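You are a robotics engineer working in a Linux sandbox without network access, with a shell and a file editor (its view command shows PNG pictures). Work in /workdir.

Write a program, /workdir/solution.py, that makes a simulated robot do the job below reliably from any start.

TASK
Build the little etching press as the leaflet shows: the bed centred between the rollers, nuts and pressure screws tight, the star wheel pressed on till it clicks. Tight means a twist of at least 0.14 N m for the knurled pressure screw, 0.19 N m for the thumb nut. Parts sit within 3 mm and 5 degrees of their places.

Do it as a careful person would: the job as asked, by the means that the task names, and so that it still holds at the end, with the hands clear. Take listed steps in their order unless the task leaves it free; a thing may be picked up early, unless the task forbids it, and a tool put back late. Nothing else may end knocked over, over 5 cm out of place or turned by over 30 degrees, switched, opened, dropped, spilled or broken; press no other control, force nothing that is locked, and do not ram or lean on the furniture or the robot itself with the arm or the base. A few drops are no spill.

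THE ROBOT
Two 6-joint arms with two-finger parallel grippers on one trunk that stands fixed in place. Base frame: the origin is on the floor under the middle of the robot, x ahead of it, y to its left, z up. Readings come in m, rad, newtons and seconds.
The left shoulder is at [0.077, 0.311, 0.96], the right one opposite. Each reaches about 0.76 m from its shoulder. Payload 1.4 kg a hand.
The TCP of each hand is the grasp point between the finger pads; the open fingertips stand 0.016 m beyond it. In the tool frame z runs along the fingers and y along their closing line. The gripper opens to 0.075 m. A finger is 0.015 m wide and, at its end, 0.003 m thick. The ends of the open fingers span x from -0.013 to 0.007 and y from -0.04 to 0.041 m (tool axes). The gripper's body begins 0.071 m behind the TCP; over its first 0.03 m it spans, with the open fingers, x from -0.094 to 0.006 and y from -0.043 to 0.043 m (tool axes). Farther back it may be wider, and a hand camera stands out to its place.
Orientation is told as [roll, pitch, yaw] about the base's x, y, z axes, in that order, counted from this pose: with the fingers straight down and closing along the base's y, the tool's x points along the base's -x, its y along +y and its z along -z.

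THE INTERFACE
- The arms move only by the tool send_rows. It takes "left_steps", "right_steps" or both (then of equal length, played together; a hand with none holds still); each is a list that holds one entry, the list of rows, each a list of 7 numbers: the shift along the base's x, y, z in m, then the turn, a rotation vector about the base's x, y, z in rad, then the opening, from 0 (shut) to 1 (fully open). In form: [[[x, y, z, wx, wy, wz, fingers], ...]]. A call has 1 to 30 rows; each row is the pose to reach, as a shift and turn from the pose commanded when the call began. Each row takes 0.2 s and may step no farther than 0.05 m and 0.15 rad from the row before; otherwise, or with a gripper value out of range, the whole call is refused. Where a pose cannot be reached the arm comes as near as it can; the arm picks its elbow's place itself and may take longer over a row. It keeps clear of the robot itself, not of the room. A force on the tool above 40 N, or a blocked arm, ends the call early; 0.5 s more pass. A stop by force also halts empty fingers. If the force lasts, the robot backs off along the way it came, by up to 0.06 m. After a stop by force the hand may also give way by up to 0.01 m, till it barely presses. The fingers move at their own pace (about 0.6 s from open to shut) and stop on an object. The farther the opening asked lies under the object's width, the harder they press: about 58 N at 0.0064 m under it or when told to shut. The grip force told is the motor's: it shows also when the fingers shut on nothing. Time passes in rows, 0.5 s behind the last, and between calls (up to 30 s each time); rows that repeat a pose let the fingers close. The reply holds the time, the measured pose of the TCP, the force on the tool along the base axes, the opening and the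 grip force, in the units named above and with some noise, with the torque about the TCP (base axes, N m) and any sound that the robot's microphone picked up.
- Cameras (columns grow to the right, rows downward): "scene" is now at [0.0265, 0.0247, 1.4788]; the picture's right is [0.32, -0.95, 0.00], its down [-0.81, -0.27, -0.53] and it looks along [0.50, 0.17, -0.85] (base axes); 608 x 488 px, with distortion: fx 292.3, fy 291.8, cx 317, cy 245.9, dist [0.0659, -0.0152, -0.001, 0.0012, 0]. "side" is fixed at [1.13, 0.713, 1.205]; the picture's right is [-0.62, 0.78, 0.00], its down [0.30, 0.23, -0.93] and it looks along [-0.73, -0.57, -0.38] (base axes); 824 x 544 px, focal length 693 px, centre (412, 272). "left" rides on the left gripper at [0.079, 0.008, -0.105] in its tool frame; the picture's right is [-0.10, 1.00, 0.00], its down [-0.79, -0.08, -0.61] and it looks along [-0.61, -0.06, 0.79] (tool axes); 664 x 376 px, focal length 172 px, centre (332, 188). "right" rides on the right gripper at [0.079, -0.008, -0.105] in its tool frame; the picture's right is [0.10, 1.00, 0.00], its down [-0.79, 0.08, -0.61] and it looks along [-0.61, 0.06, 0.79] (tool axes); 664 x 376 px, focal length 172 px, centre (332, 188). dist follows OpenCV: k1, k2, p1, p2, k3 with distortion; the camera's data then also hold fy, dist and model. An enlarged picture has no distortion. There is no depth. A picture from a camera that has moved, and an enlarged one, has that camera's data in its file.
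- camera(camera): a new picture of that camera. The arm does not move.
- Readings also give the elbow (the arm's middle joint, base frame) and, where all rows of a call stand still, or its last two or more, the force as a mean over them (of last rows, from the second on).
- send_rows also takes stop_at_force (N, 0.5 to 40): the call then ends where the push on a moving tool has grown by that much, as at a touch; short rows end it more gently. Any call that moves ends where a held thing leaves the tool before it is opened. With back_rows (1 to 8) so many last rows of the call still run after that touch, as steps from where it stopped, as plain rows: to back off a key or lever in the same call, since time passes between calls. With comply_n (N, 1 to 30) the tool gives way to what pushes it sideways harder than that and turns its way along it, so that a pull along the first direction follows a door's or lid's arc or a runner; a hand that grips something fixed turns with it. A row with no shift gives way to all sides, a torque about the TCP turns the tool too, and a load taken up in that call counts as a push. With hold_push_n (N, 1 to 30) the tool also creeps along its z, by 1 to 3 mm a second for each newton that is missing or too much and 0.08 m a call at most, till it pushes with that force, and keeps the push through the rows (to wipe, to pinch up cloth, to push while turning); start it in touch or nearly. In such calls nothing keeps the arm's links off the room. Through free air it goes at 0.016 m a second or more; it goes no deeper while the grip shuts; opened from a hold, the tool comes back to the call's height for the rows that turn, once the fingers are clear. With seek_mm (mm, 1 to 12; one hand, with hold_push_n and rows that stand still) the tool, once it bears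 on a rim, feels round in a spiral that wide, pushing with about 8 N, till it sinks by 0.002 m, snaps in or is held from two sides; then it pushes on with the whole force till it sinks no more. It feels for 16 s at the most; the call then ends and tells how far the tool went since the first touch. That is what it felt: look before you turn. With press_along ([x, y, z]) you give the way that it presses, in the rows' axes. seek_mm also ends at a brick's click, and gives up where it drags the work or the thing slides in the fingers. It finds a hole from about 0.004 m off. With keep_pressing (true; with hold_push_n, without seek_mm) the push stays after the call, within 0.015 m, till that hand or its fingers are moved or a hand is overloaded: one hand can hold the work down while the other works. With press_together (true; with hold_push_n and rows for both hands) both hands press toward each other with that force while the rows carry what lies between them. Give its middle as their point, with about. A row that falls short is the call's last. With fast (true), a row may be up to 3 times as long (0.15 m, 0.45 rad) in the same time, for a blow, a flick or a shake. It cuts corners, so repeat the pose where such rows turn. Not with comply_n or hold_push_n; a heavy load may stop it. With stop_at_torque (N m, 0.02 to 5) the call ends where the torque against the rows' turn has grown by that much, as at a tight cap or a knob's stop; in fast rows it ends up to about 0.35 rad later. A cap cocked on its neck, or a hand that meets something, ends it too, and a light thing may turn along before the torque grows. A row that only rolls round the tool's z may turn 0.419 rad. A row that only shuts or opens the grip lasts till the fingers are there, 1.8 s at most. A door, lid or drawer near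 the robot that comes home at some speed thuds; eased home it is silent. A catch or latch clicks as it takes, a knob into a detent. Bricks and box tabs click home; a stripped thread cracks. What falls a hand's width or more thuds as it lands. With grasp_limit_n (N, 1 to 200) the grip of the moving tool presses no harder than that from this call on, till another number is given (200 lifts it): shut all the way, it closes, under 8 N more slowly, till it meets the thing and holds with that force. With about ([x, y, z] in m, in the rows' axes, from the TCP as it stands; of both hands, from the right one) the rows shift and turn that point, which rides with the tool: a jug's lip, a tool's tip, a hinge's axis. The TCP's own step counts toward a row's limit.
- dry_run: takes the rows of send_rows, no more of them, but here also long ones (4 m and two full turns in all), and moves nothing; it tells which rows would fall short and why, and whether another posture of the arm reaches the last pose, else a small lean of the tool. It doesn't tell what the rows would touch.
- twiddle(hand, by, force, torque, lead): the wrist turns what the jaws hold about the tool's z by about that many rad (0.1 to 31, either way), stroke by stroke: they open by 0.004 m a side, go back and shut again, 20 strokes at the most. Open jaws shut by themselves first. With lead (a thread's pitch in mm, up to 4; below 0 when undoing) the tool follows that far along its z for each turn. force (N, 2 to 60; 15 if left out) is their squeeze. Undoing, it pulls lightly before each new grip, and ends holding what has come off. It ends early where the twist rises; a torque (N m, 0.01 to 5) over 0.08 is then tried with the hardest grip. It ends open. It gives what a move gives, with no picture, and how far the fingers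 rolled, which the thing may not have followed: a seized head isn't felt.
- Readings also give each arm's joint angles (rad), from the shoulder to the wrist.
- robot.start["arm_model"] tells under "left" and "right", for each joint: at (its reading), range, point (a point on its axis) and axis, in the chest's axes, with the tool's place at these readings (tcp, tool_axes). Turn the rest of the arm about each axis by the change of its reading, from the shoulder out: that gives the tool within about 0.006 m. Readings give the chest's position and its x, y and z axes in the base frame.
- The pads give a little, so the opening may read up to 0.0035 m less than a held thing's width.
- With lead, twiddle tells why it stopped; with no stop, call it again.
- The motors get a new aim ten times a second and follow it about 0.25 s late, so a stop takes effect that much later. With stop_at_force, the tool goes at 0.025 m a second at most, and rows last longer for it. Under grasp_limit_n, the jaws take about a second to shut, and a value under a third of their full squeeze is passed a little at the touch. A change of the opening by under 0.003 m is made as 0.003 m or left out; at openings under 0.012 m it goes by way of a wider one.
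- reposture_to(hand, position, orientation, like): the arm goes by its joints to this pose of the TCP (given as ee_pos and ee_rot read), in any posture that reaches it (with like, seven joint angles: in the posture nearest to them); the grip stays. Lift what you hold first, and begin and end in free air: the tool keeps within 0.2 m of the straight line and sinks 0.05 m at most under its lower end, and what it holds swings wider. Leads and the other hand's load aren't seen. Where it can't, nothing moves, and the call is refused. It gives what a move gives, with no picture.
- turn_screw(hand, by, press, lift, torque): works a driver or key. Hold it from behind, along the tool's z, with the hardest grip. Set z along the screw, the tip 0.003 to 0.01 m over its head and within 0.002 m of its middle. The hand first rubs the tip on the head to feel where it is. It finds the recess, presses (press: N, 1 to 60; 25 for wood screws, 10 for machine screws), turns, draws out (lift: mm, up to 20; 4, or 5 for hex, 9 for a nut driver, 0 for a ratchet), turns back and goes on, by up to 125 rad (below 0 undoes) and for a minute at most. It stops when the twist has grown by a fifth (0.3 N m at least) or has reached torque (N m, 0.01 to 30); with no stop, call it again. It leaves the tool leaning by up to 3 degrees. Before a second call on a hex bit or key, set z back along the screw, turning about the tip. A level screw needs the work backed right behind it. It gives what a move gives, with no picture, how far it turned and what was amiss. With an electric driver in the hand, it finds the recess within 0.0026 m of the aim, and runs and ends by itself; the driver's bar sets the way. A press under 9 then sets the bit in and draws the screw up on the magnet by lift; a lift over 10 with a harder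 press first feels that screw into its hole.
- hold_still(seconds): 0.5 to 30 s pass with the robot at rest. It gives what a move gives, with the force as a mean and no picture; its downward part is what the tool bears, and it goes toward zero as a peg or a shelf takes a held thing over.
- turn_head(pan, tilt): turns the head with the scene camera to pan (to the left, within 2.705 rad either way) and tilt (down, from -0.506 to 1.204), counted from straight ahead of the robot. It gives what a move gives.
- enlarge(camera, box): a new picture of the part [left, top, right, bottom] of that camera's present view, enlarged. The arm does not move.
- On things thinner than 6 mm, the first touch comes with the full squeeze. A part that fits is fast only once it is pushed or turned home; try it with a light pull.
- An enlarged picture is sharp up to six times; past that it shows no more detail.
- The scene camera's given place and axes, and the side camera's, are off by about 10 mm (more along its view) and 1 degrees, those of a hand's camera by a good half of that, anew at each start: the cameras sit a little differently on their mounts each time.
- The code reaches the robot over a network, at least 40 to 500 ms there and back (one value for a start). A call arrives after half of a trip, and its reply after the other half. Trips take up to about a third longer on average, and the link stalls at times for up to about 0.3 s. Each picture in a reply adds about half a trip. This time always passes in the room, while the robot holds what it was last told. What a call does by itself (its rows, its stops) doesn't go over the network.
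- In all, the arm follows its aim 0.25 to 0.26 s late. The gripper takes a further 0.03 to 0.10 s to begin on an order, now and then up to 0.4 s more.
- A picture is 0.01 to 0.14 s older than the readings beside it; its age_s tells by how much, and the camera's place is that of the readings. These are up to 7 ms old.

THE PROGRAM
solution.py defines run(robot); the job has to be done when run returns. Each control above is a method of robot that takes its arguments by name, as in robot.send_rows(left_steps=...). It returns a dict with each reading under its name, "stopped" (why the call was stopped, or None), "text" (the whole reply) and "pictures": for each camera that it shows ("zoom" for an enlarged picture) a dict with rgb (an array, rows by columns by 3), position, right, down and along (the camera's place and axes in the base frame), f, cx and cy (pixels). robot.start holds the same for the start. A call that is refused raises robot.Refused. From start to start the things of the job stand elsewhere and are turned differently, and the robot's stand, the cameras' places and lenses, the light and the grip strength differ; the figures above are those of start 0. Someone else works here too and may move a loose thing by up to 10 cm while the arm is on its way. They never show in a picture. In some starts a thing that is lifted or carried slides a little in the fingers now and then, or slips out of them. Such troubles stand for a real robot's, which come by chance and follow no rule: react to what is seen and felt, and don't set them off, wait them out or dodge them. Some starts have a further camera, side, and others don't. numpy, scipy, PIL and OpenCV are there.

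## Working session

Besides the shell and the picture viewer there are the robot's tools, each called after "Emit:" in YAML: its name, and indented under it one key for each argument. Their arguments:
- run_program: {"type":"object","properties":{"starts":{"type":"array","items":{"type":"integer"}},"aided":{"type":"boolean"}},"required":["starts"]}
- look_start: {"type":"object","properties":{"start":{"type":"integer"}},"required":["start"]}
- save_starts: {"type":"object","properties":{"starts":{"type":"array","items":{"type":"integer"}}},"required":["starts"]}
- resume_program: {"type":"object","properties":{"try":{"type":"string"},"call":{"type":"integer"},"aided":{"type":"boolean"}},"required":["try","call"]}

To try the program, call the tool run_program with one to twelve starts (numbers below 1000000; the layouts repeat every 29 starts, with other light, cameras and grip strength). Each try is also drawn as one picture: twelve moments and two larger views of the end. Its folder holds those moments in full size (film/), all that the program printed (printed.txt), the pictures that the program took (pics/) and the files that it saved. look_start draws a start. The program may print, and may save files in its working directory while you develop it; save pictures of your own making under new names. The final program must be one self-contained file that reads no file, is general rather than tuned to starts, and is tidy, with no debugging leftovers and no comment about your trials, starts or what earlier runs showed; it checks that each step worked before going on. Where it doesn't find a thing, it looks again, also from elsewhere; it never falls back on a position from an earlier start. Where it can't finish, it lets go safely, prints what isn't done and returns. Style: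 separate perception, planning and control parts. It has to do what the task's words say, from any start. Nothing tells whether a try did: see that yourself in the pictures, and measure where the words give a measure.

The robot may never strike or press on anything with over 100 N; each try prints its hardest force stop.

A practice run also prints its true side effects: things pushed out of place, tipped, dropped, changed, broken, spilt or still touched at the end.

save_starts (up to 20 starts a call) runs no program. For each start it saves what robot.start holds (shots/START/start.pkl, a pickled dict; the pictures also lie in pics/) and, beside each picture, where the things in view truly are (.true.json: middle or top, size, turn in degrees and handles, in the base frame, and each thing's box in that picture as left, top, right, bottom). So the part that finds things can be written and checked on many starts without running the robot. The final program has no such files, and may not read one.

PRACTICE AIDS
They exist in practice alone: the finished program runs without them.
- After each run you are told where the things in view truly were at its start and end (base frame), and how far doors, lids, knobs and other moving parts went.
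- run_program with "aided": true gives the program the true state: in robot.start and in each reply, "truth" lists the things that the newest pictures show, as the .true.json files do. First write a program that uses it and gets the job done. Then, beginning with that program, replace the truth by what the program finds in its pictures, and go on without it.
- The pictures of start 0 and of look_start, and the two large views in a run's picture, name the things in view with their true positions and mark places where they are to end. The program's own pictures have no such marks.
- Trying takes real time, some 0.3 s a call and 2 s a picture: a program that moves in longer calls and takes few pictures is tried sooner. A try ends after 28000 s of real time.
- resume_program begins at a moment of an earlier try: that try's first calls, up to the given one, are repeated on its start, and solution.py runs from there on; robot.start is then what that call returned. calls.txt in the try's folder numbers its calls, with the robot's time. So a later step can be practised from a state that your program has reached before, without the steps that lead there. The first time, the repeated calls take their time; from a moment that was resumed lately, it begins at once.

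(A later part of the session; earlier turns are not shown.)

```bash
cd /workdir; cat src/l_worker.py
```

```text
# ======================================================================================
# Control: taking parts and seating them
# ======================================================================================
class Mishap(Exception):
    """A move that did not work out."""


ENTRY_GAP, SUNK, HARDEST_GRIP = 0.0035, 0.0035, 200
LEANS = (0, -0.6, 0.6, -1, 1)
SEATED_PLAY = variances([0.002] * 3, [0.02] * 3)
PICK_SLACK = slackness((1, 1, 1), (2, 2, 2))
WEIGHTS = {DRIVE_ROLLER: 2.6, PRESSURE_ROLLER: 2.6, BED: 1.5}


class Worker:
    """The robot's two arms and its eyes at the bench."""

    def __init__(self, robot):
        self.calibration = Calibration(robot.start)
        self.bench = Bench(self.calibration)
        self.eyes = Eyes(robot, self.calibration, self.bench)
        self.arms = {hand: Arm(robot, hand, self.calibration) for hand in HANDS}
        left, right = self.arms.values()
        left.other, right.other = right, left
        left.anchor_both()

    @property
    def chains(self):
        return {hand: arm.chain for hand, arm in self.arms.items()}

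    def move(self, arm, goal, opening=None, spare=0.0):
        """Goes to a posture, over the things on the table."""
        balls = hand_balls(arm.hand, max(arm.width, opening or 0))
        if arm.held:
            balls = np.concatenate([balls, solid_balls(placed_solids(arm.held.kind, arm.grip))])
        climbs = (0.6, 0.4, 0.2, 0) if arm.held and arm.held.kind in (BLOCK, NUT) else (0,)
        path = self.bench.room().route(arm.chain, arm.q, goal, balls + [0, 0, 0, spare], climbs)
        if not arm.glide(path, opening=opening):
            raise Mishap(f"the {arm.hand} arm was stopped on its way: {arm.stopped}")

    def park(self, arm):
        if np.abs(arm.q - parked(arm.chain)).max() > 0.15:
            self.move(arm, parked(arm.chain))

    def park_both(self):
        for arm in self.arms.values():
            self.park(arm)

    def travel(self, arm, goal, opening=None, spare=0.0):
        """Moves one arm to the work once the other is out of the way."""
        self.park(arm.other)
        self.move(arm, goal, opening, spare)

    def prepare(self):
        """Finds the stand, learns the errors of arms and cameras from views of it, and finds the parts."""
        bench, eyes = self.bench, self.eyes
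        for arm in self.arms.values():
            arm.glide(densified(arm.chain, [arm.q, parked(arm.chain)], 0.01))
        eyes.turn_head(0.1, 1.0)
        if not eyes.find_stand():
            raise Mishap("the stand is not in sight")
        for arm in self.arms.values():
            views = viewpoints(arm.chain, self.calibration.mount(arm.hand), bench.room(),
                               apply(bench.stand, STAND.middle), (0.27, 0.33), bench.table + 0.21)
            for q, opening in zip(varied(views, arm.q, 6), (0.075, 0.055, 0.035, 0.02, 0.045, 0.075)):
                self.travel(arm, q, opening, 0.015)
                eyes.track_fingers(arm)
                eyes.track_stand(eyes.shot_of(arm, STAND, bench.stand, 0.02))
            self.park(arm)
        self.calibration.pin_stand()
        self.look_round()

    def look_round(self):
        """With the arms out of sight, brings the bench up to date from the head."""
        eyes = self.eyes
        self.park_both()
        if eyes.follow_stand(None) is None and not eyes.find_stand_again():
            raise Mishap("the stand is not in sight")
        shots = eyes.overview()
        eyes.drop_moved(shots)
        eyes.add_missing(None, shots)
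        eyes.add_carriers()
        self.bench.note_ground()

    def face(self, arm, target):
        """Brings the camera of an empty hand to where it has a good view of a point; tells whether it could."""
        q = None if arm.held else lookout(self.bench, arm.chain, self.calibration.mount(arm.hand), target)
        if q is not None:
            self.travel(arm, q, FULL_OPENING, 0.01)
        return q is not None

    def look_into(self, seat):
        """Looks from the head and from the hands for a lost part in a seat; gives its pose on the stand, or None."""
        for arm in (None, *self.arms.values()):
            if arm is None or self.face(arm, apply(self.bench.stand @ seat.at, seat.kind.bounds[-1] * EZ)):
                height = self.eyes.in_seat(arm, seat)
                if height is not None:
                    return moved(seat.at, height * seat.out)
        return None

    def search(self):
        """Looks with the hands' cameras for the parts that are lacking, first behind the stand."""
        bench = self.bench
        targets = [apply(bench.stand, point) for point in ((0.17, 0, 0), (0.1, 0.14, 0), (0.1, -0.14, 0))]
        targets += [(x, y, bench.table) for x, y in ((0.55, -0.3), (0.55, 0.35), (0.33, -0.1), (0.33, 0.2))]
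        square = np.array(list(itertools.product((-0.12, 0.12), (-0.12, 0.12), [0])))
        for target, arm in itertools.product(np.array(targets), self.arms.values()):
            if not bench.lacking():
                break
            if self.face(arm, target):
                self.eyes.add_missing(arm, [self.eyes.shot(arm, target + square)])

    def recover(self):
        """After a mishap: lets go of what is not truly held, draws the hands away and looks again."""
        for arm in self.arms.values():
            if arm.held:
                arm.set_fingers(0.0)
            if arm.held and arm.width < 0.004:
                self.bench.things.remove(arm.held)
                arm.held, arm.load = None, (np.zeros(3), 0.0)
            if arm.tool[2, 3] < self.bench.table + 0.25:
                arm.set_fingers(0.0 if arm.held else max(arm.width + RELEASE_SPARE, 0.03))
                arm.straight(arm.chain.tool(raised(arm.chain, arm.q, arm.tool[2, 3] + 0.03)), 0.01, free=False)
        self.look_round()

    def sees_grip(self, arm):
        return self.eyes.in_hand(arm, self.eyes.shot_of(arm, arm.held.kind, arm.tool @ arm.grip))

    def blind_to(self, arm, thing):
        """Whether other things stand between a hand's camera and a loose part."""
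        room = self.bench.room([thing])
        sight = np.linspace(apply(arm.tool, SIGHT_LINE[0]), apply(thing.at, thing.kind.spot), 30)[:-3]
        return room.blinds(arm.tool) or thing.kind.radius < 0.03 and room.gap(sight, 0.0) < 0

    def take(self, transfer):
        """Picks up a loose part; returns the arm that holds it."""
        arm, thing, grasp, kind = self.arms[transfer.hand], transfer.thing, transfer.grasp, transfer.thing.kind
        log('TRANSFER', kind.name, transfer.hand, transfer.worth, 'makeshift' * transfer.makeshift, None if transfer.spot is None else transfer.spot[:2, 3], 'tilt', math.acos(-transfer.grasp[2, 2]) / DEG)
        expected, planned = thing.at, thing.at @ grasp
        self.travel(arm, arm.chain.joints(moved(planned, PICK_HOVER * EZ)), transfer.opening)
        for height in (0.022, 0.0, 0.0):
            blind = self.blind_to(arm, thing)
            confirmed = (blind or height == 0) and self.eyes.confirm(arm, thing)
            found = confirmed or blind or self.eyes.relocate(arm, thing)
            ends_in_doubt = kind is DRIVE_ROLLER and apart(thing.at, expected)[0] > 0.6 * DRIVE_END
            if ends_in_doubt or not found:
                self.bench.things.remove(thing)
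                raise Mishap(f"the {kind.name} is not where it was")
            grasp = min(thing.alike @ grasp, key=lambda g: apart(thing.at @ g, planned)[1])
            goal = moved(thing.at @ grasp, height * EZ)
            if apart(goal, planned)[1] > 0.25:
                raise Mishap(f"the {kind.name} does not lie as it seemed to")
            if apart(goal, arm.tool)[0] > 0.004:
                arm.straight(goal, 0.01)
            arm.settle(goal, PINCH, PICK_SLACK, 4 if height == 0 else 0)
            log('take',height,(pose_twist(inverse(goal)@arm.tool)*1000).round(1),arm.force)
        if norm(apply(goal, PINCH) - apply(arm.tool, PINCH)) > 0.006:
            raise Mishap(f"the hand does not get to the {kind.name}")
        arm.set_fingers(0.0, grasp_limit_n=HARDEST_GRIP)
        log('width',arm.width,arm.force)
        least, most = (0.004, 0.04) if transfer.makeshift else (kind.width - 0.005, kind.width + 0.003)
        if not least < arm.width < most:
            raise Mishap(f"the fingers missed the {kind.name}")
        arm.held, arm.grip, thing.carried = thing, inverse(arm.tool) @ thing.at, True
        arm.load = apply(arm.grip, kind.middle), WEIGHTS.get(kind, 0.0)
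        goal = moved(arm.tool, PICK_HOVER * EZ)
        arm.straight(goal, 0.01)
        log('lifted',(pose_twist(inverse(goal)@arm.tool)*1000).round(1),arm.force,arm.moment,(arm.q-arm.chain.joints(goal))*1000)
        if arm.width < 0.004 or not self.sees_grip(arm) and not transfer.makeshift:
            raise Mishap(f"the {kind.name} is not in the hand")
        return arm

    def set_down(self, arm, spot):
        """Leaves the held part at a spot on the table."""
        kind = arm.held.kind
        goal = leaving_pose(self.bench.room(), arm.chain, spot, arm.held.alike @ inverse(arm.grip), arm.width)
        if goal is None:
            raise Mishap(f"the {kind.name} has slid in the fingers")
        self.travel(arm, arm.chain.joints(moved(goal, PICK_HOVER * EZ)))
        arm.straight(moved(goal, 0.006 * EZ), 0.01)
        arm.straight(moved(goal, -0.004 * EZ), 0.004, free=False)
        log('down',(pose_twist(inverse(goal)@arm.tool)*1000).round(1),arm.force)
        finger_under = abs(arm.tool[2, 1]) > 0.5
        thing = self.release(arm, PICK_HOVER * (-arm.tool[:3, 2] if finger_under else EZ))
        thing.at, thing.rest = spot, min(kind.rests, key=lambda rest: abs(rest.axes[2, 2] - spot[2, 2]) + rest.lift)
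        if not (self.blind_to(arm, thing) or self.eyes.relocate(arm, thing, 0.02)):
            self.bench.things.remove(thing)
            raise Mishap(f"the {kind.name} did not stay where it was put")

    def seen_stand(self, arm):
        stand = self.eyes.follow_stand(arm)
        if stand is None:
            raise Mishap("the stand is not where it was")
        return stand

    def sight(self, arm, seat, stand):
        """From one close picture the grip anew, and the stand's pose as it bears on the seat."""
        kind = seat.kind
        reach = np.maximum(np.abs(kind.bounds) * 1.3, 0.026) * np.sign(kind.bounds - kind.middle) * [1, 1, 0]
        around = apply(moved(stand @ seat.at, stand[:3, :3] @ seat.out * (seat.entry - 0.026)), reach)
        shot = self.eyes.shot(arm, np.concatenate([around, apply(arm.tool @ arm.grip, kind.bounds)]))
        if not self.eyes.in_hand(arm, shot):
            raise Mishap(f"the {kind.name} is not in the hand")
        shot.near[1] = kind.mesh.without_edges().at(inverse(self.calibration.mount(arm.hand)) @ arm.grip)
        seen = self.eyes.stand_nearby(shot, stand)
        if seen is None:
            return self.seen_stand(arm)
        return self.eyes.studs(shot, seen) if kind is NUT else seen

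    def line_up(self, arm, seat, turn, stand, aside=np.zeros(3)):
        """Brings the held part to just before the seat's entry; returns the stand's pose as seen from there."""
        for _ in range(5):
            stand = self.sight(arm, seat, stand)
            out, point = stand[:3, :3] @ seat.out, arm.grip[:3, 3]
            throat = moved(stand @ seat.at @ turn @ inverse(arm.grip), seat.throat * out + aside)
            before_it = seat.entry + ENTRY_GAP - seat.throat
            goal = arm.dipped(throat, point, -before_it) if seat.upright else moved(throat, before_it * out)
            log('line',rel(arm,seat,turn,stand,seat.entry+ENTRY_GAP))
            if not arm.reaches(goal):
                raise Mishap(f"the {seat.kind.name} has slid in the fingers")
            before = arm.tool
            if np.any(np.greater(apart(goal, arm.tool), (0.004, 0.15))):
                arm.straight(goal, 0.006 + 0.02 * apart(goal, arm.tool)[1])
            arm.settle(goal, point, slackness(*seat.slack, stand))
            log('  ->',rel(arm,seat,turn,stand,seat.entry+ENTRY_GAP))
            if norm(apply(before, point) - apply(arm.tool, point)) < 0.0025:
                break
        return stand

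    def offset(self, arm, seat, stand):
        return (arm.tool @ arm.grip - stand @ seat.at)[:3, 3]

    def height(self, arm, seat, stand):
        """How far the held part is from its seat, along the way there."""
        return self.offset(arm, seat, stand) @ stand[:3, :3] @ seat.out

    def depthward(self, arm):
        """The level direction along the hand camera's view, in which that measures worst."""
        return unit((arm.tool @ self.calibration.mount(arm.hand))[:3, 2] * [1, 1, 0])

    def asides(self, arm):
        """Shifts of the aim for one try after another."""
        deep = self.depthward(arm)
        return [(deep * far + np.cross(EZ, deep) * wide) / 1000 for far, wide in
                ((0, 0), (0, 0), (0, 0), (-0.9, 0), (0.9, 0), (0, 0.7), (0, -0.7), (-1.8, 0), (1.8, 0))]

    def bring(self, arm, seat):
        """Carries the held part to the seat's hover; returns the turn that it will sit in."""
        stand, turn = self.bench.stand, seating_turn(self.bench, arm.chain, seat, arm.grip)
        if turn is None:
            raise Mishap(f"the {seat.kind.name} has slid in the fingers")
        goal = moved(stand @ seat.at @ turn @ inverse(arm.grip), stand[:3, :3] @ seat.out * seat.hover)
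        self.travel(arm, arm.chain.joints(goal))
        return turn

    def coax(self, arm, seat, stand, height):
        """Bears on the held part, straight down and to either side; tells whether it sank below a height."""
        for lean in LEANS:
            if self.height(arm, seat, stand) > height:
                push = 3 * (lean * stand[:3, 0] - EZ)
                arm.press(moved(arm.tool, 0.0006 * push), arm.grip[:3, 3], push)
                log('coax', lean, self.height(arm, seat, stand) * 1000, arm.force)
        return self.height(arm, seat, stand) <= height

    def lower(self, arm, seat, turn, stand):
        """Lowers the held part in stages; tells whether it got as far as the hand can take it."""
        home, point = stand @ seat.at @ turn @ inverse(arm.grip), arm.grip[:3, 3]
        heights = np.arange(0, seat.fall + 0.011, 0.002)
        gaps_, _ = self.bench.room().clearance(arm.chain, arm.chain.joints(moved(home, heights[:, None] * EZ)),
                                               hand_balls(arm.hand, arm.width + RELEASE_SPARE))
        last = max(heights[gaps_ < 0.001] + 0.002, default=0)
        drop = self.height(arm, seat, stand) - seat.throat + SUNK + 0.002
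        arm.press(arm.dipped(arm.tool, point, drop), point, np.zeros(3), 4)
        log('dip',rel(arm,seat,turn,stand),arm.force)
        if not self.coax(arm, seat, stand, seat.throat - SUNK):
            return False
        for height in list(np.arange(seat.throat - 0.014, last + 0.008, -0.03)) + [last + 0.003]:
            arm.straight(moved(home, height * EZ), 0.005, free=False, stop_at_force=10)
            log('lower',height,rel(arm,seat,turn,stand),arm.force)
            if not self.coax(arm, seat, stand, min(height + 0.008, seat.throat - SUNK - 0.004)):
                return False
        if seat.kind is BED:
            arm.settle(arm.dipped(home, point, -0.003), point, slackness(*seat.slack, stand), 3)
            arm.press(arm.dipped(arm.tool, point, self.height(arm, seat, stand) + 0.001), point, np.zeros(3))
            log('bed',rel(arm,seat,turn,stand),arm.force)
        for force in (0, 2, 4):
            if self.height(arm, seat, stand) > last + 0.001:
                arm.press(moved(home, last * EZ), point, -force * EZ)
                log('press',force,rel(arm,seat,turn,stand),arm.force)
        x, y, z = apply(inverse(stand @ seat.at), apply(arm.tool, point))
        return z < max(last, seat.fall) + 0.006 and math.hypot(x, y) < 0.007 and arm.width > seat.kind.width - 0.005

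    def draw_back(self, arm, seat, stand):
        """Takes the held part out of the seat again, to a little before its entry; tells whether it came."""
        out = stand[:3, :3] @ seat.out
        arm.straight(moved(arm.tool, (seat.entry + 0.007 - self.height(arm, seat, stand)) * out), 0.008, free=False)
        log('drawn back', seat.kind.name, (self.height(arm, seat, stand) - seat.entry) * 1000)
        return self.height(arm, seat, stand) > seat.entry

    def release(self, arm, way):
        """Opens the fingers a little and draws the hand back by a shift."""
        thing, arm.held, arm.load = arm.held, None, (np.zeros(3), 0.0)
        thing.at, thing.carried, thing.rest = arm.tool @ arm.grip, False, thing.kind.rests[0]
        arm.follow([arm.q], free=False, hold=0)
        arm.set_fingers(max(arm.width, thing.kind.width * (thing.kind is WHEEL)) + RELEASE_SPARE + 0.001)
        arm.straight(moved(arm.tool, way), 0.012)
        return thing

    def set_in(self, arm, seat):
        """Lowers the held part into a seat where it rests by its weight."""
        turn = self.bring(arm, seat)
        stand = self.seen_stand(arm)
        for aside in self.asides(arm)[1:]:
            stand = self.line_up(arm, seat, turn, stand, aside)
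            if self.lower(arm, seat, turn, stand):
                break
            self.draw_back(arm, seat, stand)
        else:
            raise Mishap(f"the {seat.kind.name} does not go in")
        thing = self.release(arm, seat.hover * EZ)
        thing.at, thing.fitted = seat.at, True
        self.true_up(arm, thing, seat)

    def survey(self, arm, thing, seat):
        """Where a camera sees a fitted part and its seat; one that doesn't show counts as where it last was."""
        kind, stand = thing.kind, self.seen_stand(arm)
        home, slip = stand @ seat.at, 0.02 * (kind is BED)
        shot = self.eyes.shot_of(arm, kind, stand @ thing.at, 0.01 + slip / 2)
        at = self.eyes.closely(shot, kind.mesh, stand @ thing.at, SEATED_PLAY + variances([slip, 0, 0], [0] * 3),
                               shot.screen(self.bench, kind, home, [thing]), 0.012)
        if at is not None and kind is BED and arm is None:
            at = shot.slid_to(at, home[2, 3], 0.002)
        log('seated', None if at is None else (pose_twist(inverse(home) @ at) * 1000).round(1))
        if at is not None:
            thing.at = pose(seat.at[:3, :3], apply(inverse(stand), at[:3, 3]))
        return stand @ thing.at, home

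    def true_up(self, arm, thing, seat):
        """While a part is seen to be off its seat, takes hold of it again and moves it there."""
        limits = [0.0015 if thing.kind is BED else 0.0035, 0.0035, 0.003]
        for _ in range(5):
            at, home = self.survey(arm, thing, seat)
            if (np.abs(apply(inverse(home), at[:3, 3])) < limits).all():
                thing.at = seat.at
                return
            transfer = regrasp(self.bench, self.chains, thing, at)
            if transfer is None:
                break
            arm = self.arms[transfer.hand]
            self.travel(arm, arm.chain.joints(moved(at @ transfer.grasp, PICK_HOVER * EZ)), transfer.opening)
            at, home = self.survey(arm, thing, seat)
            arm.straight(at @ transfer.grasp, 0.01)
            arm.settle(at @ transfer.grasp, PINCH, PICK_SLACK)
            arm.set_fingers(0.0, grasp_limit_n=HARDEST_GRIP)
            for force in (0, 1, 2, 4, 6):
                at, home = self.survey(arm, thing, seat)
                way = home[:3, :3] @ (apply(inverse(home), at[:3, 3]) * ([-1, 0, 0] if thing.kind is BED else -1))
                if norm(way) < 0.5 * limits[0]:
                    break
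                arm.press(moved(arm.tool, way), PINCH, force * unit(way))
            arm.follow([arm.q], free=False, hold=0)
            arm.set_fingers(transfer.opening)
            arm.straight(moved(arm.tool, PICK_HOVER * EZ), 0.012)
        raise Mishap(f"the {thing.kind.name} does not sit true")
```

```bash
cd /workdir; cat src/g_eyes.py
```

```text
# ======================================================================================
# Perception: taking pictures and reading poses from them
# ======================================================================================
SURE, FINGERS_SURE, BEYOND_DOUBT = 0.58, 0.68, 0.72
STAND_NUDGES = ((0.0004, 0.0004, 0, 0.002), (0.008, 0.008, 0.001, 0.05))
GRIP_PLAY = variances([0.003, 0.0005, 0.003], [0.015, 0.08, 0.015])
STUD_PLAY = variances([0.0004, 0.0004, 0.0001], [0.0005] * 3)
LYING_PLAY = variances([0.002] * 3, [0.01, 0.01, 0.03])
LOCAL_PLAY = variances([0.0008] * 3, [0.003] * 3)
AS_LAID_OUT, OTHERWISE = slice(1), slice(1, None)
ROLLERS, DRIVE_END = (DRIVE_ROLLER, PRESSURE_ROLLER), 0.024
CARRIERS = {HOLDER: (SCREW,), CRADLE: ROLLERS}


class Sighting:
    """A pose in the base frame that a picture bears out; the more edges agree, the more evidence."""

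    def __init__(self, kind, rest, at, fit):
        self.kind, self.rest, self.at, self.score, self.evidence = kind, rest, at, fit.score, fit.evidence(0.45)

    def beats(self, other):
        return self.score > other.score + 0.04 and self.evidence > other.evidence + 0.15 * abs(other.evidence) + 12


def overlapping(kind, at, other, other_at):
    centres = apply(at, solid_balls(kind.solids)[:, :3])
    return Room(0, placed_solids(other, other_at)).gap(centres, 0.0) < 0


def scattered(placed, spread, count):
    """The pose, and poses about it that are evenly drawn from a covariance of twists."""
    steps = np.random.default_rng(0).standard_normal((count, 6)) @ np.linalg.cholesky(spread).T
    return [placed] + [placed @ twist_pose(step) for step in steps]


def as_it_rests(spread, rest):
    """A covariance of twists, given in the table's axes, in those of a part."""
    carry = adjoint(pose(rest.axes.T))
    return carry @ spread @ carry.T


def nearer_and_farther(placed, middle, reach):
    """Poses along the line of sight to a point of a mesh, within reach, that look a little larger or smaller."""
    sight = apply(placed, middle)
    steps = int(reach / (0.025 * norm(sight)))
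    return [moved(placed, 0.025 * k * sight) for k in range(-steps, steps + 1) if k]


class Eyes:
    """The three cameras of the robot."""

    def __init__(self, robot, calibration, bench):
        self.robot, self.calibration, self.bench = robot, calibration, bench
        self.lenses = {name: View(robot.start["pictures"][name]) for name in HANDS + ("scene",)}
        self.table_colours = {}

    def turn_head(self, pan, tilt):
        self.robot.turn_head(pan=pan, tilt=tilt)
        self.lenses["scene"] = View(self.robot.camera(camera="scene")["pictures"]["scene"])

    def shot(self, arm, points=None):
        """A picture from an arm's camera, or with None from the head's, enlarged about the points."""
        name, near = arm.hand if arm else "scene", []
        lens = self.lenses[name]
        if arm:
            mount = self.calibration.mount(name)
            camera = arm.tool @ mount
            near.append(gripper_screen(arm.width).at(inverse(mount)))
            if arm.held:
                near.append(arm.held.kind.mesh.without_edges().at(inverse(mount) @ arm.grip))
        else:
            camera = self.calibration.camera(name, lens.told)
        low, high = np.zeros(2), lens.size
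        if points is not None:
            pixels = np.clip(lens.project(apply(inverse(camera), points)), low, high)
            half = np.clip((np.ptp(pixels, axis=0) / lens.size).max() * 0.53, 1 / 12, 0.5) * lens.size
            middle = np.clip((pixels.min(0) + pixels.max(0)) / 2, half, lens.size - half)
            low, high = middle - half, middle + half
        reply = self.robot.enlarge(camera=name, box=np.r_[low, high].round(1).tolist())
        return Shot(reply["pictures"]["zoom"], name, self.calibration, near)

    def shot_of(self, arm, kind, at, spare=0.01):
        return self.shot(arm, apply(at, kind.bounds + spare * np.sign(kind.bounds - kind.middle)))

    def track(self, shot, mesh, predict, play, screen, sure=SURE):
        """Fits a mesh where the calibration expects it, and lets the calibration learn from the fit."""
        placed, _, spread = self.calibration.foresee(predict, play)
        prior = placed, np.linalg.inv(spread)
        doubt = math.sqrt(np.trace(spread[:3, :3]))
        fit = refine(shot, mesh, placed, screen, (6, 4, 3, 2, 1.5), prior) if doubt < 0.004 else Fit(placed)
        if fit.score < sure + 0.1:
            guesses = scattered(placed, spread, 4 if doubt < 0.004 else 24)
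            guesses += nearer_and_farther(placed, mesh.ends.mean((0, 1)), 2.5 * doubt)
            other = search(shot, mesh, guesses, 0.004 + 2 * doubt, screen, lambda _: prior)
            fit = max(fit, other, key=lambda f: f.score)
        if fit.score >= sure:
            self.calibration.absorb(predict, play, fit)
        return fit

    def track_stand(self, shot):
        """The stand's pose as this camera sees it from here, or None."""
        cal = self.calibration
        self.table_colours.setdefault(shot.name, ground_colour(shot.rgb.reshape(-1, 3)))
        fit = self.track(shot, self.bench.press().mesh,
                         lambda state: inverse(cal.camera(shot.name, shot.told, state)) @ cal.stand(state),
                         CAMERA_PLAY["scene" if shot.name == "scene" else "hand"],
                         shot.screen(self.bench, STAND, cal.stand(), [STAND] + self.bench.fitted()))
        shot.camera = cal.camera(shot.name, shot.told)
        return shot.camera @ fit.placed if fit.score >= SURE else None

    def follow_stand(self, arm):
        """Like track_stand, for a stand that may have been nudged since it was last seen."""
        for nudge in STAND_NUDGES:
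            self.calibration.doubt_stand(nudge)
            stand = self.track_stand(self.shot_of(arm, STAND, self.bench.stand, 0.01 + nudge[0]))
            if stand is not None:
                return stand
        return None

    def track_fingers(self, arm):
        """Learns where the hand's camera sits from how it sees the fingers."""
        cal, reach = self.calibration, arm.width / 2 + 0.022
        corners = itertools.product((-0.045, 0.02), (-reach, reach), (-0.04, 0.025))
        shot = self.shot(arm, apply(arm.tool, list(corners)))
        fit = self.track(shot, fingers_mesh(arm.width), lambda state: inverse(cal.mount(arm.hand, state)),
                         FINGER_PLAY, None, FINGERS_SURE)
        return fit.score >= FINGERS_SURE

    def lying(self, shot, kind, rest, guesses, radius, without=(), height_doubt=0.002):
        """The best sighting of a part that rests in a given way, about radius from one of the guesses."""
        back, height = inverse(shot.camera), guesses[0][2, 3]
        belief = np.linalg.inv(as_it_rests(variances([0.03, 0.03, height_doubt], [0.015, 0.015, 0.3]), rest))

        def level(placed):
            place = shot.cast(shot.project(placed[:3, 3]), height)
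            return back @ rest.levelled(pose((shot.camera @ placed)[:3, :3], place)), belief

        screen = shot.screen(self.bench, kind, guesses[0], without)
        fit = search(shot, kind.mesh, [back @ g for g in guesses], radius, screen, level)
        at = rest.levelled(shot.camera @ fit.placed)
        return Sighting(kind, rest, at, fit if abs(at[2, 3] - height) < 0.006 + 2.5 * height_doubt else Fit(fit.placed))

    def around(self, shot, kind, rest, pixel, table, radius, without=(), height_doubt=0.002):
        """The best sighting, at any yaw, of a part whose patch is about a pixel."""
        x, y, _ = shot.cast(pixel, table + rest.height)
        return self.lying(shot, kind, rest, rest.poses((x, y, table)), radius, without, height_doubt)

    def reconsider(self, shot, sighting, spot, radius, without=()):
        """The sighting or, if that is doubtful, a clearly better one of the part as it lies in any way at a spot."""
        kind = sighting.kind
        if sighting.score > BEYOND_DOUBT or spot[2] > self.bench.table + 0.07:
            return sighting
        others = [self.around(shot, kind, rest, shot.pixels(spot), self.bench.table, radius, without, 0.003)
                  for rest in kind.rests]
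        return max((s for s in others if s.beats(sighting)), key=lambda s: s.evidence, default=sighting)

    def which_way_up(self, shot, sighting, without=()):
        """A nut on its head differs from an upright one only in its collar, so both are tried at the same place."""
        if sighting.rest is not NUT.rests[0]:
            return sighting
        pixel = shot.pixels(apply(sighting.at, NUT.spot))
        other = self.around(shot, NUT, NUT.rests[-1], pixel, self.bench.table, 0.004, without, 0.003)
        return other if other.score > sighting.score - 0.05 and other.evidence > sighting.evidence + 5 else sighting

    def relocate(self, arm, thing, radius=0.015):
        """Looks for a loose part about where it is believed to be; tells whether it is there."""
        kind, rest, shot = thing.kind, thing.rest, self.shot_of(arm, thing.kind, thing.at, radius)
        guesses = [turned_about(rest.levelled(thing.at), thing.at[:3, 3], yaw * DEG * EZ) for yaw in (0, -5, 5)]
        guesses, away = guesses[:len(rest.yaws)], unit((thing.at - shot.camera)[:3, 3] * [1, 1, 0])
        sighting = self.lying(shot, kind, rest, guesses, radius, [thing], 0.003)
        for far in np.array([1, -1, 2, -2, 3, -3, 4, -4]) * 0.005 if arm else ():
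            if sighting.score < BEYOND_DOUBT:
                other = self.lying(shot, kind, rest, moved(np.array(guesses), far * away), radius, [thing], 0.003)
                sighting = other if other.beats(sighting) else sighting
        sighting = self.reconsider(shot, sighting, apply(thing.at, kind.spot), radius, [thing])
        sighting = self.which_way_up(shot, sighting, [thing])
        found = sighting.score >= SURE and not self.crowded(sighting, [thing, STAND] + self.bench.fitted())
        if found:
            thing.at, thing.rest = sighting.at, sighting.rest
        return found

    def crowded(self, sighting, without=()):
        """Whether a sighting is where another thing is known to be."""
        return any(kind not in CARRIERS and overlapping(sighting.kind, sighting.at, kind, at)
                   for kind, at in self.bench.placed(without))

    def confirm(self, arm, thing):
        """Measures anew a loose part whose place is well known; tells whether it was seen just there."""
        kind, shot = thing.kind, self.shot_of(arm, thing.kind, thing.at)
        at = self.closely(shot, kind.mesh, thing.at, as_it_rests(LYING_PLAY, thing.rest),
                          shot.screen(self.bench, kind, thing.at, [thing]), 0.004)
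        if at is None or apart(at, thing.at)[0] > 0.006:
            return False
        thing.at = thing.rest.levelled(at)
        return True

    def closely(self, shot, mesh, at, spread, screen, radius):
        """The pose of a mesh that is known to within a covariance, or to within radius if that fails."""
        placed = inverse(shot.camera) @ at
        fit = refine(shot, mesh, placed, screen, (8, 6, 4, 3, 2, 1.5, 1.5), (placed, np.linalg.inv(spread)))
        for good, width, count in ((SURE + 0.12, 1, 12), (SURE + 0.02, 3, 80)):
            if fit.score < good:
                prior, guesses = (placed, np.linalg.inv(4 * width * spread)), scattered(placed, width * spread, count)
                other = search(shot, mesh, guesses, radius, screen, lambda _: prior, 2 + width)
                fit = other if other.score > fit.score + 0.03 and other.evidence() > 1.1 * fit.evidence() else fit
        return shot.camera @ fit.placed if fit.score >= SURE - 0.08 else None

    def coloured(self, shot, kind, at):
        """Whether the picture has a kind's colour where the bulk of such a part would be."""
        frame, half, grown = kind.solids[0]
        grid = np.array(list(itertools.product(np.linspace(-0.6, 0.6, 5), repeat=3))) * (half + [grown, grown, 0])
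        u, v = np.clip(shot.pixels(apply(at @ frame, grid)), 0, shot.size - 1).astype(int).T
        share = colour_masks(shot.rgb, self.table_colours[shot.name])[kind.patch[0]][v, u].mean()
        log('colour', kind.name, float(share), np.median(shot.rgb[v, u], 0), self.table_colours[shot.name])
        return share > 0.3

    def in_hand(self, arm, shot):
        """Measures anew how the held part sits in the hand; tells whether it was seen there."""
        kind, tool = arm.held.kind, shot.camera @ inverse(self.calibration.mount(arm.hand))
        grip = kind.squared(arm.grip)
        carry = adjoint(inverse(grip) @ shift(*PINCH))
        spread = carry @ GRIP_PLAY @ carry.T + variances(np.zeros(5), [0.05 * (kind is WHEEL)])
        meshes = shot.near[:1] + self.bench.screen(shot.camera, apply(tool @ grip, kind.middle), kind.radius)
        at = self.closely(shot, kind.mesh, tool @ grip, spread, join(*meshes), 0.012)
        if at is not None:
            arm.grip = kind.nearest(inverse(tool) @ at, arm.grip)
        return at is not None

    def stand_nearby(self, shot, at, without=()):
        """The stand's pose from a close picture of a piece of it and a pose that is nearly right, or None."""
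        focus = apply(shot.camera, 0.15 * unit(shot.rays(shot.size / 2)))
        carry = adjoint(inverse(at) @ pose(position=focus))
        screen = shot.screen(self.bench, STAND, at, [STAND] + self.bench.fitted())
        return self.closely(shot, self.bench.press(without).mesh, at, carry @ LOCAL_PLAY @ carry.T, screen, 0.004)

    def studs(self, shot, at):
        """The stand's pose freed of the little play that the bridges have on the studs."""
        placed = inverse(shot.camera) @ at
        fit = refine(shot, STAND.mesh, placed, shot.screen(self.bench, STAND, at, [STAND]), (4, 3, 2, 1.5),
                     (placed, np.linalg.inv(STUD_PLAY)))
        log('studs', fit.score, fit.count, (pose_twist(inverse(placed) @ fit.placed) * 1000).round(2))
        return shot.camera @ fit.placed if fit.score >= SURE else at

    def candidates(self, shot, kinds, rests, without=(), height_doubt=0.002):
        """For each patch of a fitting colour and size, the sightings of the kinds in a slice of their rests."""
        patches, found = shot.patches(self.bench.table), []
        for kind in kinds:
            colour, least, most = kind.patch
            for (pixel, area), rest in itertools.product(patches.get(colour, ()), kind.rests[rests]):
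                if least < area * 1e6 < most:
                    found.append(self.around(shot, kind, rest, pixel, self.bench.table, 0.008 + 0.35 * kind.radius,
                                             without, height_doubt))
        return [s for s in found if s.score > SURE - 0.1]

    def overview(self):
        """Three pictures from the head that cover what the arms reach."""
        return [self.shot(None, [(x, y + side, self.bench.table) for x in (0.22, 0.85) for side in (-0.24, 0.24)])
                for y in (0.07, -0.33, 0.47)]

    def find_stand(self):
        """Looks from the head for the bare stand, by its colour; tells whether it was found."""
        for shot in self.overview():
            found = self.candidates(shot, [STAND], AS_LAID_OUT, [STAND], 0.03)
            for sighting in sorted(found, key=lambda s: -s.evidence)[:1]:
                self.calibration.doubt_stand([0.02, 0.02, 0.03, 0.05], sighting.at)
                if self.track_stand(self.shot_of(None, STAND, sighting.at, 0.02)) is not None:
                    return True
        return False

    def find_stand_again(self):
        """Looks from the head for the stand all about its last place; tells whether it was found."""
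        bench = self.bench
        guesses = [bench.stand @ pose(rot_z(yaw * DEG)) for yaw in range(-36, 37, 6)]
        sighting = self.lying(self.shot_of(None, STAND, bench.stand, 0.1), bench.press(), STAND.rests[0], guesses, 0.11,
                              [STAND] + bench.fitted())
        if sighting.score > SURE - 0.1:
            self.calibration.doubt_stand([0.005, 0.005, 0, 0.02], sighting.at)
        return self.track_stand(self.shot_of(None, STAND, bench.stand, 0.02)) is not None

    def drop_moved(self, shots):
        """Takes off the bench the loose parts that the pictures show to be gone from their places."""
        for thing in [t for kind in PARTS for t in self.bench.loose(kind) if not t.carried]:
            middle = apply(thing.at, thing.kind.middle)
            shot = min(shots, key=lambda s: np.abs(s.pixels(middle) / s.size - 0.5).max())
            placed, mesh = inverse(shot.camera) @ thing.at, thing.kind.mesh
            screen = shot.screen(self.bench, thing.kind, thing.at, [thing])
            in_sight = len(Outline(shot, mesh, placed, screen)) > 0.6 * len(Outline(shot, mesh, placed))
            if in_sight and self.lying(shot, thing.kind, thing.rest, [thing.at], 0.008, [thing]).score < SURE \
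                    and not self.relocate(None, thing):
                self.bench.things.remove(thing)

    def add_missing(self, arm, shots):
        """Puts on the bench those parts in the pictures that it lacks, each after a closer look."""
        bench = self.bench
        for rests in (AS_LAID_OUT, OTHERWISE):
            if not bench.lacking():
                return
            found, looked = [s for shot in shots for s in self.candidates(shot, bench.lacking(), rests)], []
            for sighting in sorted(found, key=lambda s: -s.evidence):
                kind, spot = sighting.kind, apply(sighting.at, sighting.kind.spot)
                if kind not in bench.lacking() or self.crowded(sighting) \
                        or any(patch == kind.patch and norm(spot - other) < 0.008 for patch, other in looked):
                    continue
                looked.append((kind.patch, spot))
                best = self.identify(self.shot_of(arm, kind, sighting.at), kind.patch, spot)
                if best.score >= SURE and best.kind in bench.lacking() and not self.crowded(best):
                    bench.things.append(Thing(best.kind, best.at, rest=best.rest))
                    log('ADDED', best.kind.name, best.at[:3, 3] * 1000, best.rest.turn / DEG, best.score)

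    def identify(self, shot, patch, spot):
        """The best sighting at a spot of any of the parts that show such a patch."""
        kinds = [kind for kind in PARTS if kind.patch == patch]
        rivals = [self.around(shot, kind, kind.rests[0], shot.pixels(spot), self.bench.table, 0.012) for kind in kinds]
        if max(rival.score for rival in rivals) < BEYOND_DOUBT:
            rivals = [self.reconsider(shot, rival, spot, 0.012) for rival in rivals]
        best = max(rivals, key=lambda s: s.evidence)
        return self.which_roller(shot, best) if best.kind in ROLLERS else self.which_way_up(shot, best)

    def which_roller(self, shot, sighting):
        """The rollers differ only in one end of the shaft, so each is tried either way round, both with its body
        and with either of its ends where the sighting has them."""
        way = sighting.kind.rests.index(sighting.rest)
        places = [sighting.at @ shift(y=along) for along in (0, -DRIVE_END, DRIVE_END)]
        rivals = [self.lying(shot, kind, kind.rests[way], [at @ turn for at in places], 0.004)
                  for kind in ROLLERS for turn in turns(2)]
        log('which', [round(s.evidence) for s in rivals])
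        return max(rivals, key=lambda s: s.evidence)

    def in_seat(self, arm, seat):
        """How far from a seat, along the way there, a part is seen to be in it; or None."""
        kind, stand = seat.kind, self.follow_stand(arm)
        if stand is None:
            return None
        at = stand @ moved(seat.at, 0.003 * seat.out)
        shot = self.shot_of(arm, kind, at)
        placed, spread = inverse(shot.camera) @ at, variances([0.002 + 0.01 * (kind is BED), 0.002, 0.004], [0.02] * 3)
        fit = search(shot, kind.mesh, scattered(placed, spread, 12), 0.01, shot.screen(self.bench, kind, at, ()),
                     lambda _: (placed, np.linalg.inv(spread)))
        seen = shot.camera @ fit.placed
        log('in seat', kind.name, shot.name, fit.score, fit.count, (pose_twist(inverse(at) @ seen) * 1000).round(1))
        if fit.score < SURE or fit.evidence(0.45) < 12 or not (kind in ROLLERS or self.coloured(shot, kind, seen)):
            return None
        return (inverse(stand) @ seen - seat.at)[:3, 3] @ seat.out

    def add_carriers(self):
        """Puts the holder under the screws and the cradle under the rollers, where each pair is laid out."""
        for carrier, kinds in CARRIERS.items():
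            pair = [t.at[:3, 3] for kind in kinds for t in self.bench.loose(kind)]
            if len(pair) == 2 and norm(pair[0] - pair[1]) < 0.09:
                self.bench.things = [t for t in self.bench.things if t.kind is not carrier]
                (x, y, _), (dx, dy, _) = (pair[0] + pair[1]) / 2, pair[0] - pair[1]
                at = flat_pose(x, y, self.bench.table, math.atan2(dy, dx))
                guesses = [at @ pose(rot_z(yaw * DEG)) for yaw in (0, -7, 7)]
                sighting = self.lying(self.shot_of(None, carrier, at), carrier, carrier.rests[0], guesses, 0.01)
                self.bench.things.append(Thing(carrier, sighting.at if sighting.score > SURE - 0.1 else at))
```

```bash
cd /workdir; cat src/o_job.py; cat dev/exp198.py; cat dev/stub.py; cat dev/harness.py
```

```text
# ======================================================================================
# The job: the leaflet, step by step
# ======================================================================================
TRIES_A_STEP = 8


class Builder:
    """Fills the leaflet's seats in their order, and looks again after whatever goes amiss."""

    def __init__(self, robot):
        self.worker = Worker(robot)
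        self.bench = self.worker.bench
        self.done, self.home, self.troubles = [], None, (Mishap, robot.Refused, ValueError)

    def holder(self):
        return next((arm for arm in self.worker.arms.values() if arm.held), None)

    def put_aside(self, arm):
        spot = aside_spot(self.bench, arm.chain, arm.held, inverse(arm.grip), arm.width)
        self.worker.set_down(arm, spot)

    def make_room(self):
        """Brings out the parts that the press will hem in, with the stand slid aside meanwhile if need be."""
        worker, bench = self.worker, self.bench
        for kind in SMALL_PARTS:
            seats, later = SEATS_OF[kind], foreseen(bench, kind, self.home)
            for thing in bench.loose(kind):
                if hemmed_in(later, worker.chains, thing):
                    log('HEMMED', kind.name, thing.at[:2, 3])
                    slide_stand(worker, roomier_stand(bench, worker.chains, thing))
                    transfer = thing in bench.things and (staging_transfer(bench, worker.chains, seats, [thing], later)
                                                          or righting_transfer(bench, worker.chains, seats, [thing]))
                    if not transfer:
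                        raise Mishap(f"no hand gets at the {kind.name}")
                    worker.set_down(worker.take(transfer), transfer.spot)
        if apart(bench.stand, self.home)[0] > 0.03:
            slide_stand(worker, self.home)

    def seek(self, seats):
        """Looks for a lost part: first in the seats that it was meant for, then all over the table."""
        bench, kind = self.bench, seats[0].kind
        for seat in seats + [RIGHT_SCREW] * (seats == [LEFT_SCREW]):
            if kind in bench.lacking() and seat.upright and not bench.occupant(seat):
                self.worker.park_both()
                at = self.worker.look_into(seat)
                if at is not None:
                    bench.things.append(Thing(kind, at, True) if seat in seats else Thing(kind, bench.stand @ at))
        if kind in bench.lacking():
            self.worker.search()

    def fetch(self, seats):
        """Takes a part for one of the seats in hand, moving it first if need be; returns the arm and the seat."""
        worker, bench, kind = self.worker, self.bench, seats[0].kind
        arm = self.holder()
        if arm:
            relay = [RIGHT_SCREW] * (seats == [LEFT_SCREW] and arm.hand == "right")
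            seat = worker.sees_grip(arm) and (easiest_seat(bench, arm, seats) or easiest_seat(bench, arm, relay))
            if seat in seats:
                return arm, seat
            if seat:
                put_on_thread(worker, arm, seat, for_good=False)
            else:
                self.put_aside(arm)
        if not bench.loose(kind):
            raise Mishap(f"no {kind.name} is in sight")
        for _ in range(6):
            transfer = any_transfer(bench, worker.chains, seats)
            if transfer is None:
                self.make_room()
                break
            arm = worker.take(transfer)
            if transfer.seat in seats:
                return arm, transfer.seat
            if transfer.seat:
                put_on_thread(worker, arm, transfer.seat, for_good=False)
            else:
                worker.set_down(arm, transfer.spot)
        raise Mishap(f"no hand can bring a {kind.name} to its place")

    def advance(self, seats):
        """Fills one of the seats, or finishes the one that was begun."""
        worker, kind = self.worker, seats[0].kind
        self.seek(seats)
        seat = next((seat for seat in seats if self.bench.occupant(seat)), None)
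        if seat is None:
            arm, seat = self.fetch(seats)
            fit = put_on_thread if kind in THREADS else press_wheel_on if kind is WHEEL else Worker.set_in
            fit(worker, arm, seat)
        elif kind not in THREADS:
            worker.true_up(None, self.bench.occupant(seat), seat)
        if kind in THREADS:
            Turner(worker, self.bench.occupant(seat), seat).work()
        self.done.append(seat)
        log('DONE', kind.name, seat.at[:2, 3] * 1000)

    def centre_bed(self):
        self.worker.park_both()
        self.worker.true_up(None, self.bench.occupant(BED_SEAT), BED_SEAT)

    def persist(self, action):
        """Does something, and again after a new look at the bench if it goes amiss."""
        for tried in range(TRIES_A_STEP):
            try:
                if tried:
                    self.worker.recover()
                return action()
            except self.troubles as mishap:
                log('MISHAP', mishap, '' if isinstance(mishap, Mishap) else __import__('traceback').format_exc())
                log(snapshot(self, 'mishap'))
                print(f"trouble: {mishap}")
        raise Mishap("too many tries")

    def open_seats(self, seats):
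        return [seat for seat in seats if seat not in self.done]

    def build(self):
        if not self.bench.things:  # resume
            self.worker.prepare()
            log(compare(self.bench))
            self.worker.search()
            self.home = self.bench.stand
            log(snapshot(self, 'room'))
        if not self.done:  # resume
            with contextlib.suppress(Mishap):
                self.persist(self.make_room)
        for seats in LEAFLET:
            if LEFT_SCREW in self.open_seats(seats):
                self.persist(self.centre_bed)
            while self.open_seats(seats):
                log(snapshot(self, str(len(self.done))))
                self.persist(lambda: self.advance(self.open_seats(seats)))
        self.persist(self.centre_bed)

    def withdraw(self):
        """Leaves the hands empty and clear of the work."""
        if self.holder():
            self.put_aside(self.holder())
        self.worker.park_both()


def run(robot):
    builder = Builder(robot)
    for action in (builder.build, builder.withdraw):
        try:
            action()
        except builder.troubles as mishap:
            print(f"stopped: {mishap}")
    left = [seat.kind.name for seats in LEAFLET for seat in builder.open_seats(seats)]
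    print("not done: " + ", ".join(left) if left else "the press is built")
import harness,core
from core import *
def main(robot):
    robot=harness.wrap_robot(robot);pics={}
    for n in ('scene','left','right'):
        r=robot.camera(camera=n);pics[n]=r['pictures'][n]
    robot.start=dict(robot.hold_still(seconds=.5),pictures=pics)
    b=Builder(robot);w=b.worker
    b.done=[LEAFLET[0][0],LEAFLET[1][0],LEAFLET[2][0],LEAFLET[3][1]]
    b.bench.things=[Thing(s.kind,s.at,True) for s in b.done]
    def seeded():
        at=flat_pose(.429,.033,.74,-6*DEG);w.calibration.doubt_stand([.02,.02,.03,.05],at)
        return w.eyes.track_stand(w.eyes.shot_of(None,STAND,at,.02)) is not None
    Eyes.find_stand=lambda s:seeded()
    w.prepare();w.search();b.home=b.bench.stand
    def init(s,r): s.__dict__.update(b.__dict__)
    core.Builder.__init__=init
    try: core.run(robot)
    except harness.Abort: pass
import sys; sys.path.insert(0,'/workdir/dev')
import harness
def run(robot): harness.main(robot)
"""dev only: logging of fits, state snapshots for resume_program"""
import core,os,pickle,io,time,json,sys
from core import *
LOG=[None];N=[0];T0=time.time();ROBOT=[None]
def log(*a):
    if a==(None,): return
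    if LOG[0] is None: LOG[0]=open('log.txt','a')
    r=ROBOT[0]
    print(f'[{r.calls if r else 0:4d} {r.t if r else 0:6.1f} {time.time()-T0:4.0f}]',*[np.round(x,2).tolist() if isinstance(x,np.ndarray) else f'{x:.3f}' if isinstance(x,float) else x for x in a],file=LOG[0],flush=True)
core.log=log
SEEN={}
def watch(T):
    for t in T:
        if t['name'] in ('press stand','press bed'):
            v=np.r_[np.array(t['centre'])*1000,t['yaw']];o=SEEN.get(t['name'])
            if (o is None or np.abs(v-o).max()>1.5) and (t['name']=='press stand' or abs(v[2]-841)<2): log('MOVED',t['name'],v);SEEN[t['name']]=v
class Abort(BaseException): pass
class Counted:
    def __init__(s,r,calls=0): s._r=r;s.calls=calls;s.t=r.start.get('time_s',0);s.start=r.start;s.Refused=r.Refused;s.truth=r.start.get('truth')
    def __getattr__(s,n):
        f=getattr(s._r,n)
        def g(**k):
            out=f(**k);s.calls+=1;s.t=out.get('time_s',s.t)
            if out.get('truth') is not None: s.truth=out['truth'];watch(s.truth)
            for key in out:
                if 'out of reach' in key: log('SHORT',key[:5],out[key])
            if out.get('stopped'): log('STOP',out['stopped'])
            for l in out.get('text','').split('\n') if n!='enlarge' else ():
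                if l and not l.startswith(('left','right','time_s','chest','head pan')) and not out.get('stopped'): log('TEXT',l[:200])
            odd=[k for k in out if not k.startswith(('left','right','time_s','chest','head pan','text','pictures','stopped','truth'))]
            return out
        return g
def save(shot,mesh,placed,screen,tag,fit=None):
    os.makedirs('ov',exist_ok=True);N[0]+=1
    im=draw(shot,mesh,placed,screen);cv2.putText(im,tag,(4,im.shape[0]-8),0,.6,(255,255,255),2)
    cv2.imwrite(f'ov/{N[0]:04d}.jpg',im,[1,88]);return N[0]
_track=Eyes.track
def track(s,shot,mesh,predict,play,screen,sure=SURE):
    before=predict(s.calibration.state);f=_track(s,shot,mesh,predict,play,screen,sure)
    tag=f'{shot.name} {f.score:.2f} n{f.count} f{shot.f:.0f}'
    log('track',save(shot,mesh,f.placed,screen,tag),tag,'innov',(pose_twist(inverse(before)@f.placed)*1000).round(1),'resid',(pose_twist(inverse(predict(s.calibration.state))@f.placed)*1000).round(1));return f
Eyes.track=track
_lying=Eyes.lying
def lying(s,shot,kind,rest,guesses,radius,without=(),*a,**k):
    r=_lying(s,shot,kind,rest,guesses,radius,without,*a,**k)
    if (shot.f>1000 or shot.name!='scene') and (r.score>.45 or len(guesses)<4 and not rest.turn.any()):
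        tag=f'{shot.name} {kind.name} r{norm(rest.turn)/DEG:.0f} {r.score:.2f} e{r.evidence:.0f} f{shot.f:.0f}'
        log('lying',save(shot,kind.mesh,inverse(shot.camera)@r.at,shot.screen(s.bench,kind,r.at,without),tag),tag,(r.at[:3,3]*1000).round(1),'%.1f'%(yaw_of(r.at)/DEG))
    return r
Eyes.lying=lying
KINDS={k.name:k for k in PARTS+(STAND,HOLDER,CRADLE)}
SEATS=[s for g in LEAFLET for s in g]
def snapshot(obj,name):
    if name=='mishap': name+=str(ROBOT[0].calls);MISHAPS.append(len(obj.done))
    class P(pickle.Pickler):
        def persistent_id(s,o): return 'robot' if isinstance(o,Counted) else o.name if isinstance(o,Kind) else 'seat%d'%SEATS.index(o) if isinstance(o,Seat) else None
    with open(f'state_{name}.pkl','wb') as f: P(f).dump((ROBOT[0].calls,obj))
    log('SNAPSHOT',name,'call',ROBOT[0].calls)
    if MISHAPS.count(len(obj.done))>=4 or 'stop%s'%name in open('/workdir/dev/flags.txt').read().split(): raise Abort
MISHAPS=[]
def restore(path):
    class U(pickle.Unpickler):
        def find_class(s,m,n): return getattr(ROBOT[0],'Refused',Mishap) if n=='Refused' else super().find_class(m,n)
        def persistent_load(s,i): return ROBOT[0] if i=='robot' else SEATS[int(i[4:])] if i.startswith('seat') else KINDS[i]
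    calls,obj=U(open(path,'rb')).load()
    if ROBOT[0]: ROBOT[0].calls=calls
    return obj
def wrap_robot(r): ROBOT[0]=Counted(r);return ROBOT[0]
def start_number(): return int(os.getcwd().split('start')[-1].split('_')[0])
def compare(bench):
    from layouts import layout
    L=layout(start_number());S=[m for k,m in L if k is STAND][0];W=S@inverse(bench.stand)
    log('stand err',(pose_twist(inverse(S)@bench.stand)*1000).round(1))
    for k,m in L:
        c=[W@t.at for t in bench.things if t.kind is k]
        if k is STAND: continue
        if not c: log('MISSING',k.name,m[:3,3]);continue
        a=min(c,key=lambda a:norm(apply(a,k.middle)-apply(m,k.middle)));log(' ',k.name,((apply(a,k.middle)-apply(m,k.middle))*1000).round(1),'%.1f'%(wrap(yaw_of(a)-yaw_of(m),math.pi)/DEG))
_closely=Eyes.closely
def closely(s,shot,mesh,at,spread,screen,radius):
    fits=[];_r=core.refine
    def refine(*a,**k): fits.append(_r(*a,**k));return fits[-1]
    core.refine=refine
    try: r=_closely(s,shot,mesh,at,spread,screen,radius)
    finally: core.refine=_r
    f=max(fits,key=lambda f:f.score);name=[k.name for k in KINDS.values() if k.mesh is mesh]
    tag=f'{shot.name} {name[0] if name else ""} {f.score:.2f} n{f.count} f{shot.f:.0f}'
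    log('close',save(shot,mesh,f.placed if r is None else inverse(shot.camera)@r,screen,tag),tag,None if r is None else (pose_twist(inverse(at)@r)*1000).round(1));return r
Eyes.closely=closely
def resumed():
    """the snapshot named in /workdir/dev/resume.txt, if this run begins later than time 0"""
    if ROBOT[0].start.get('time_s',0)<1: return None
    path=open('/workdir/dev/resume.txt').read().strip();log('RESUME',path);return restore(path)
_follow=Arm.follow
def follow(s,postures,opening=None,lead=0.0,free=True,hold=1,**o):
    q0=s.q;r=_follow(s,postures,opening,lead,free,hold,**o);f=lambda v:' '.join('%5.0f'%x for x in v*1000)
    with open('moves.txt','a') as F: print(ROBOT[0].calls,s.hand[0],len(postures),int(free),'q',f(s.q),'| step',f(postures[-1]-q0),'| err',f(s.q-postures[-1]),'| bias',f(s.bias),file=F)
    return r
Arm.follow=follow

def truth(w,arm,seat,tag):
    r=ROBOT[0]
    if r.start.get('truth') is None and r.truth is None or tag not in open('/workdir/dev/flags.txt').read().split(): return
    at=w.bench.stand@seat.at;w.eyes.shot_of(arm,seat.kind,at,.012)
    T=[t for t in (r.truth or []) if seat.kind.name.split()[-1] in t['name'] and norm(np.array(t['centre'])-apply(at,seat.kind.middle))<.04 and 'holder' not in t['name']]
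    log('TRUTH',tag,[(t['centre'],t['yaw'],t['tilt']) for t in T],'F',arm.force,'M',arm.moment,'w %.4f'%arm.width,arm.reply[arm.hand+'_grasp_force'])
core.truth=truth

def rel(arm,seat,turn,stand,h=0): return (pose_twist(inverse(stand@seat.at@shift(z=h))@arm.tool@arm.grip@inverse(turn))*1000).round(1)
core.rel=rel

core.snapshot=snapshot;core.compare=compare
def main(robot):
    robot=wrap_robot(robot);old=resumed()
    if old is not None:
        def init(s,r): s.__dict__.update(old.__dict__)
        core.Builder.__init__=init
    try:
        if 'exp' in open('/workdir/dev/flags.txt').read().split():
            import exp;return exp.main(old)
        core.run(robot)
    except Abort: log('ABORT')
    except Exception:
        import traceback;log(traceback.format_exc());raise
```

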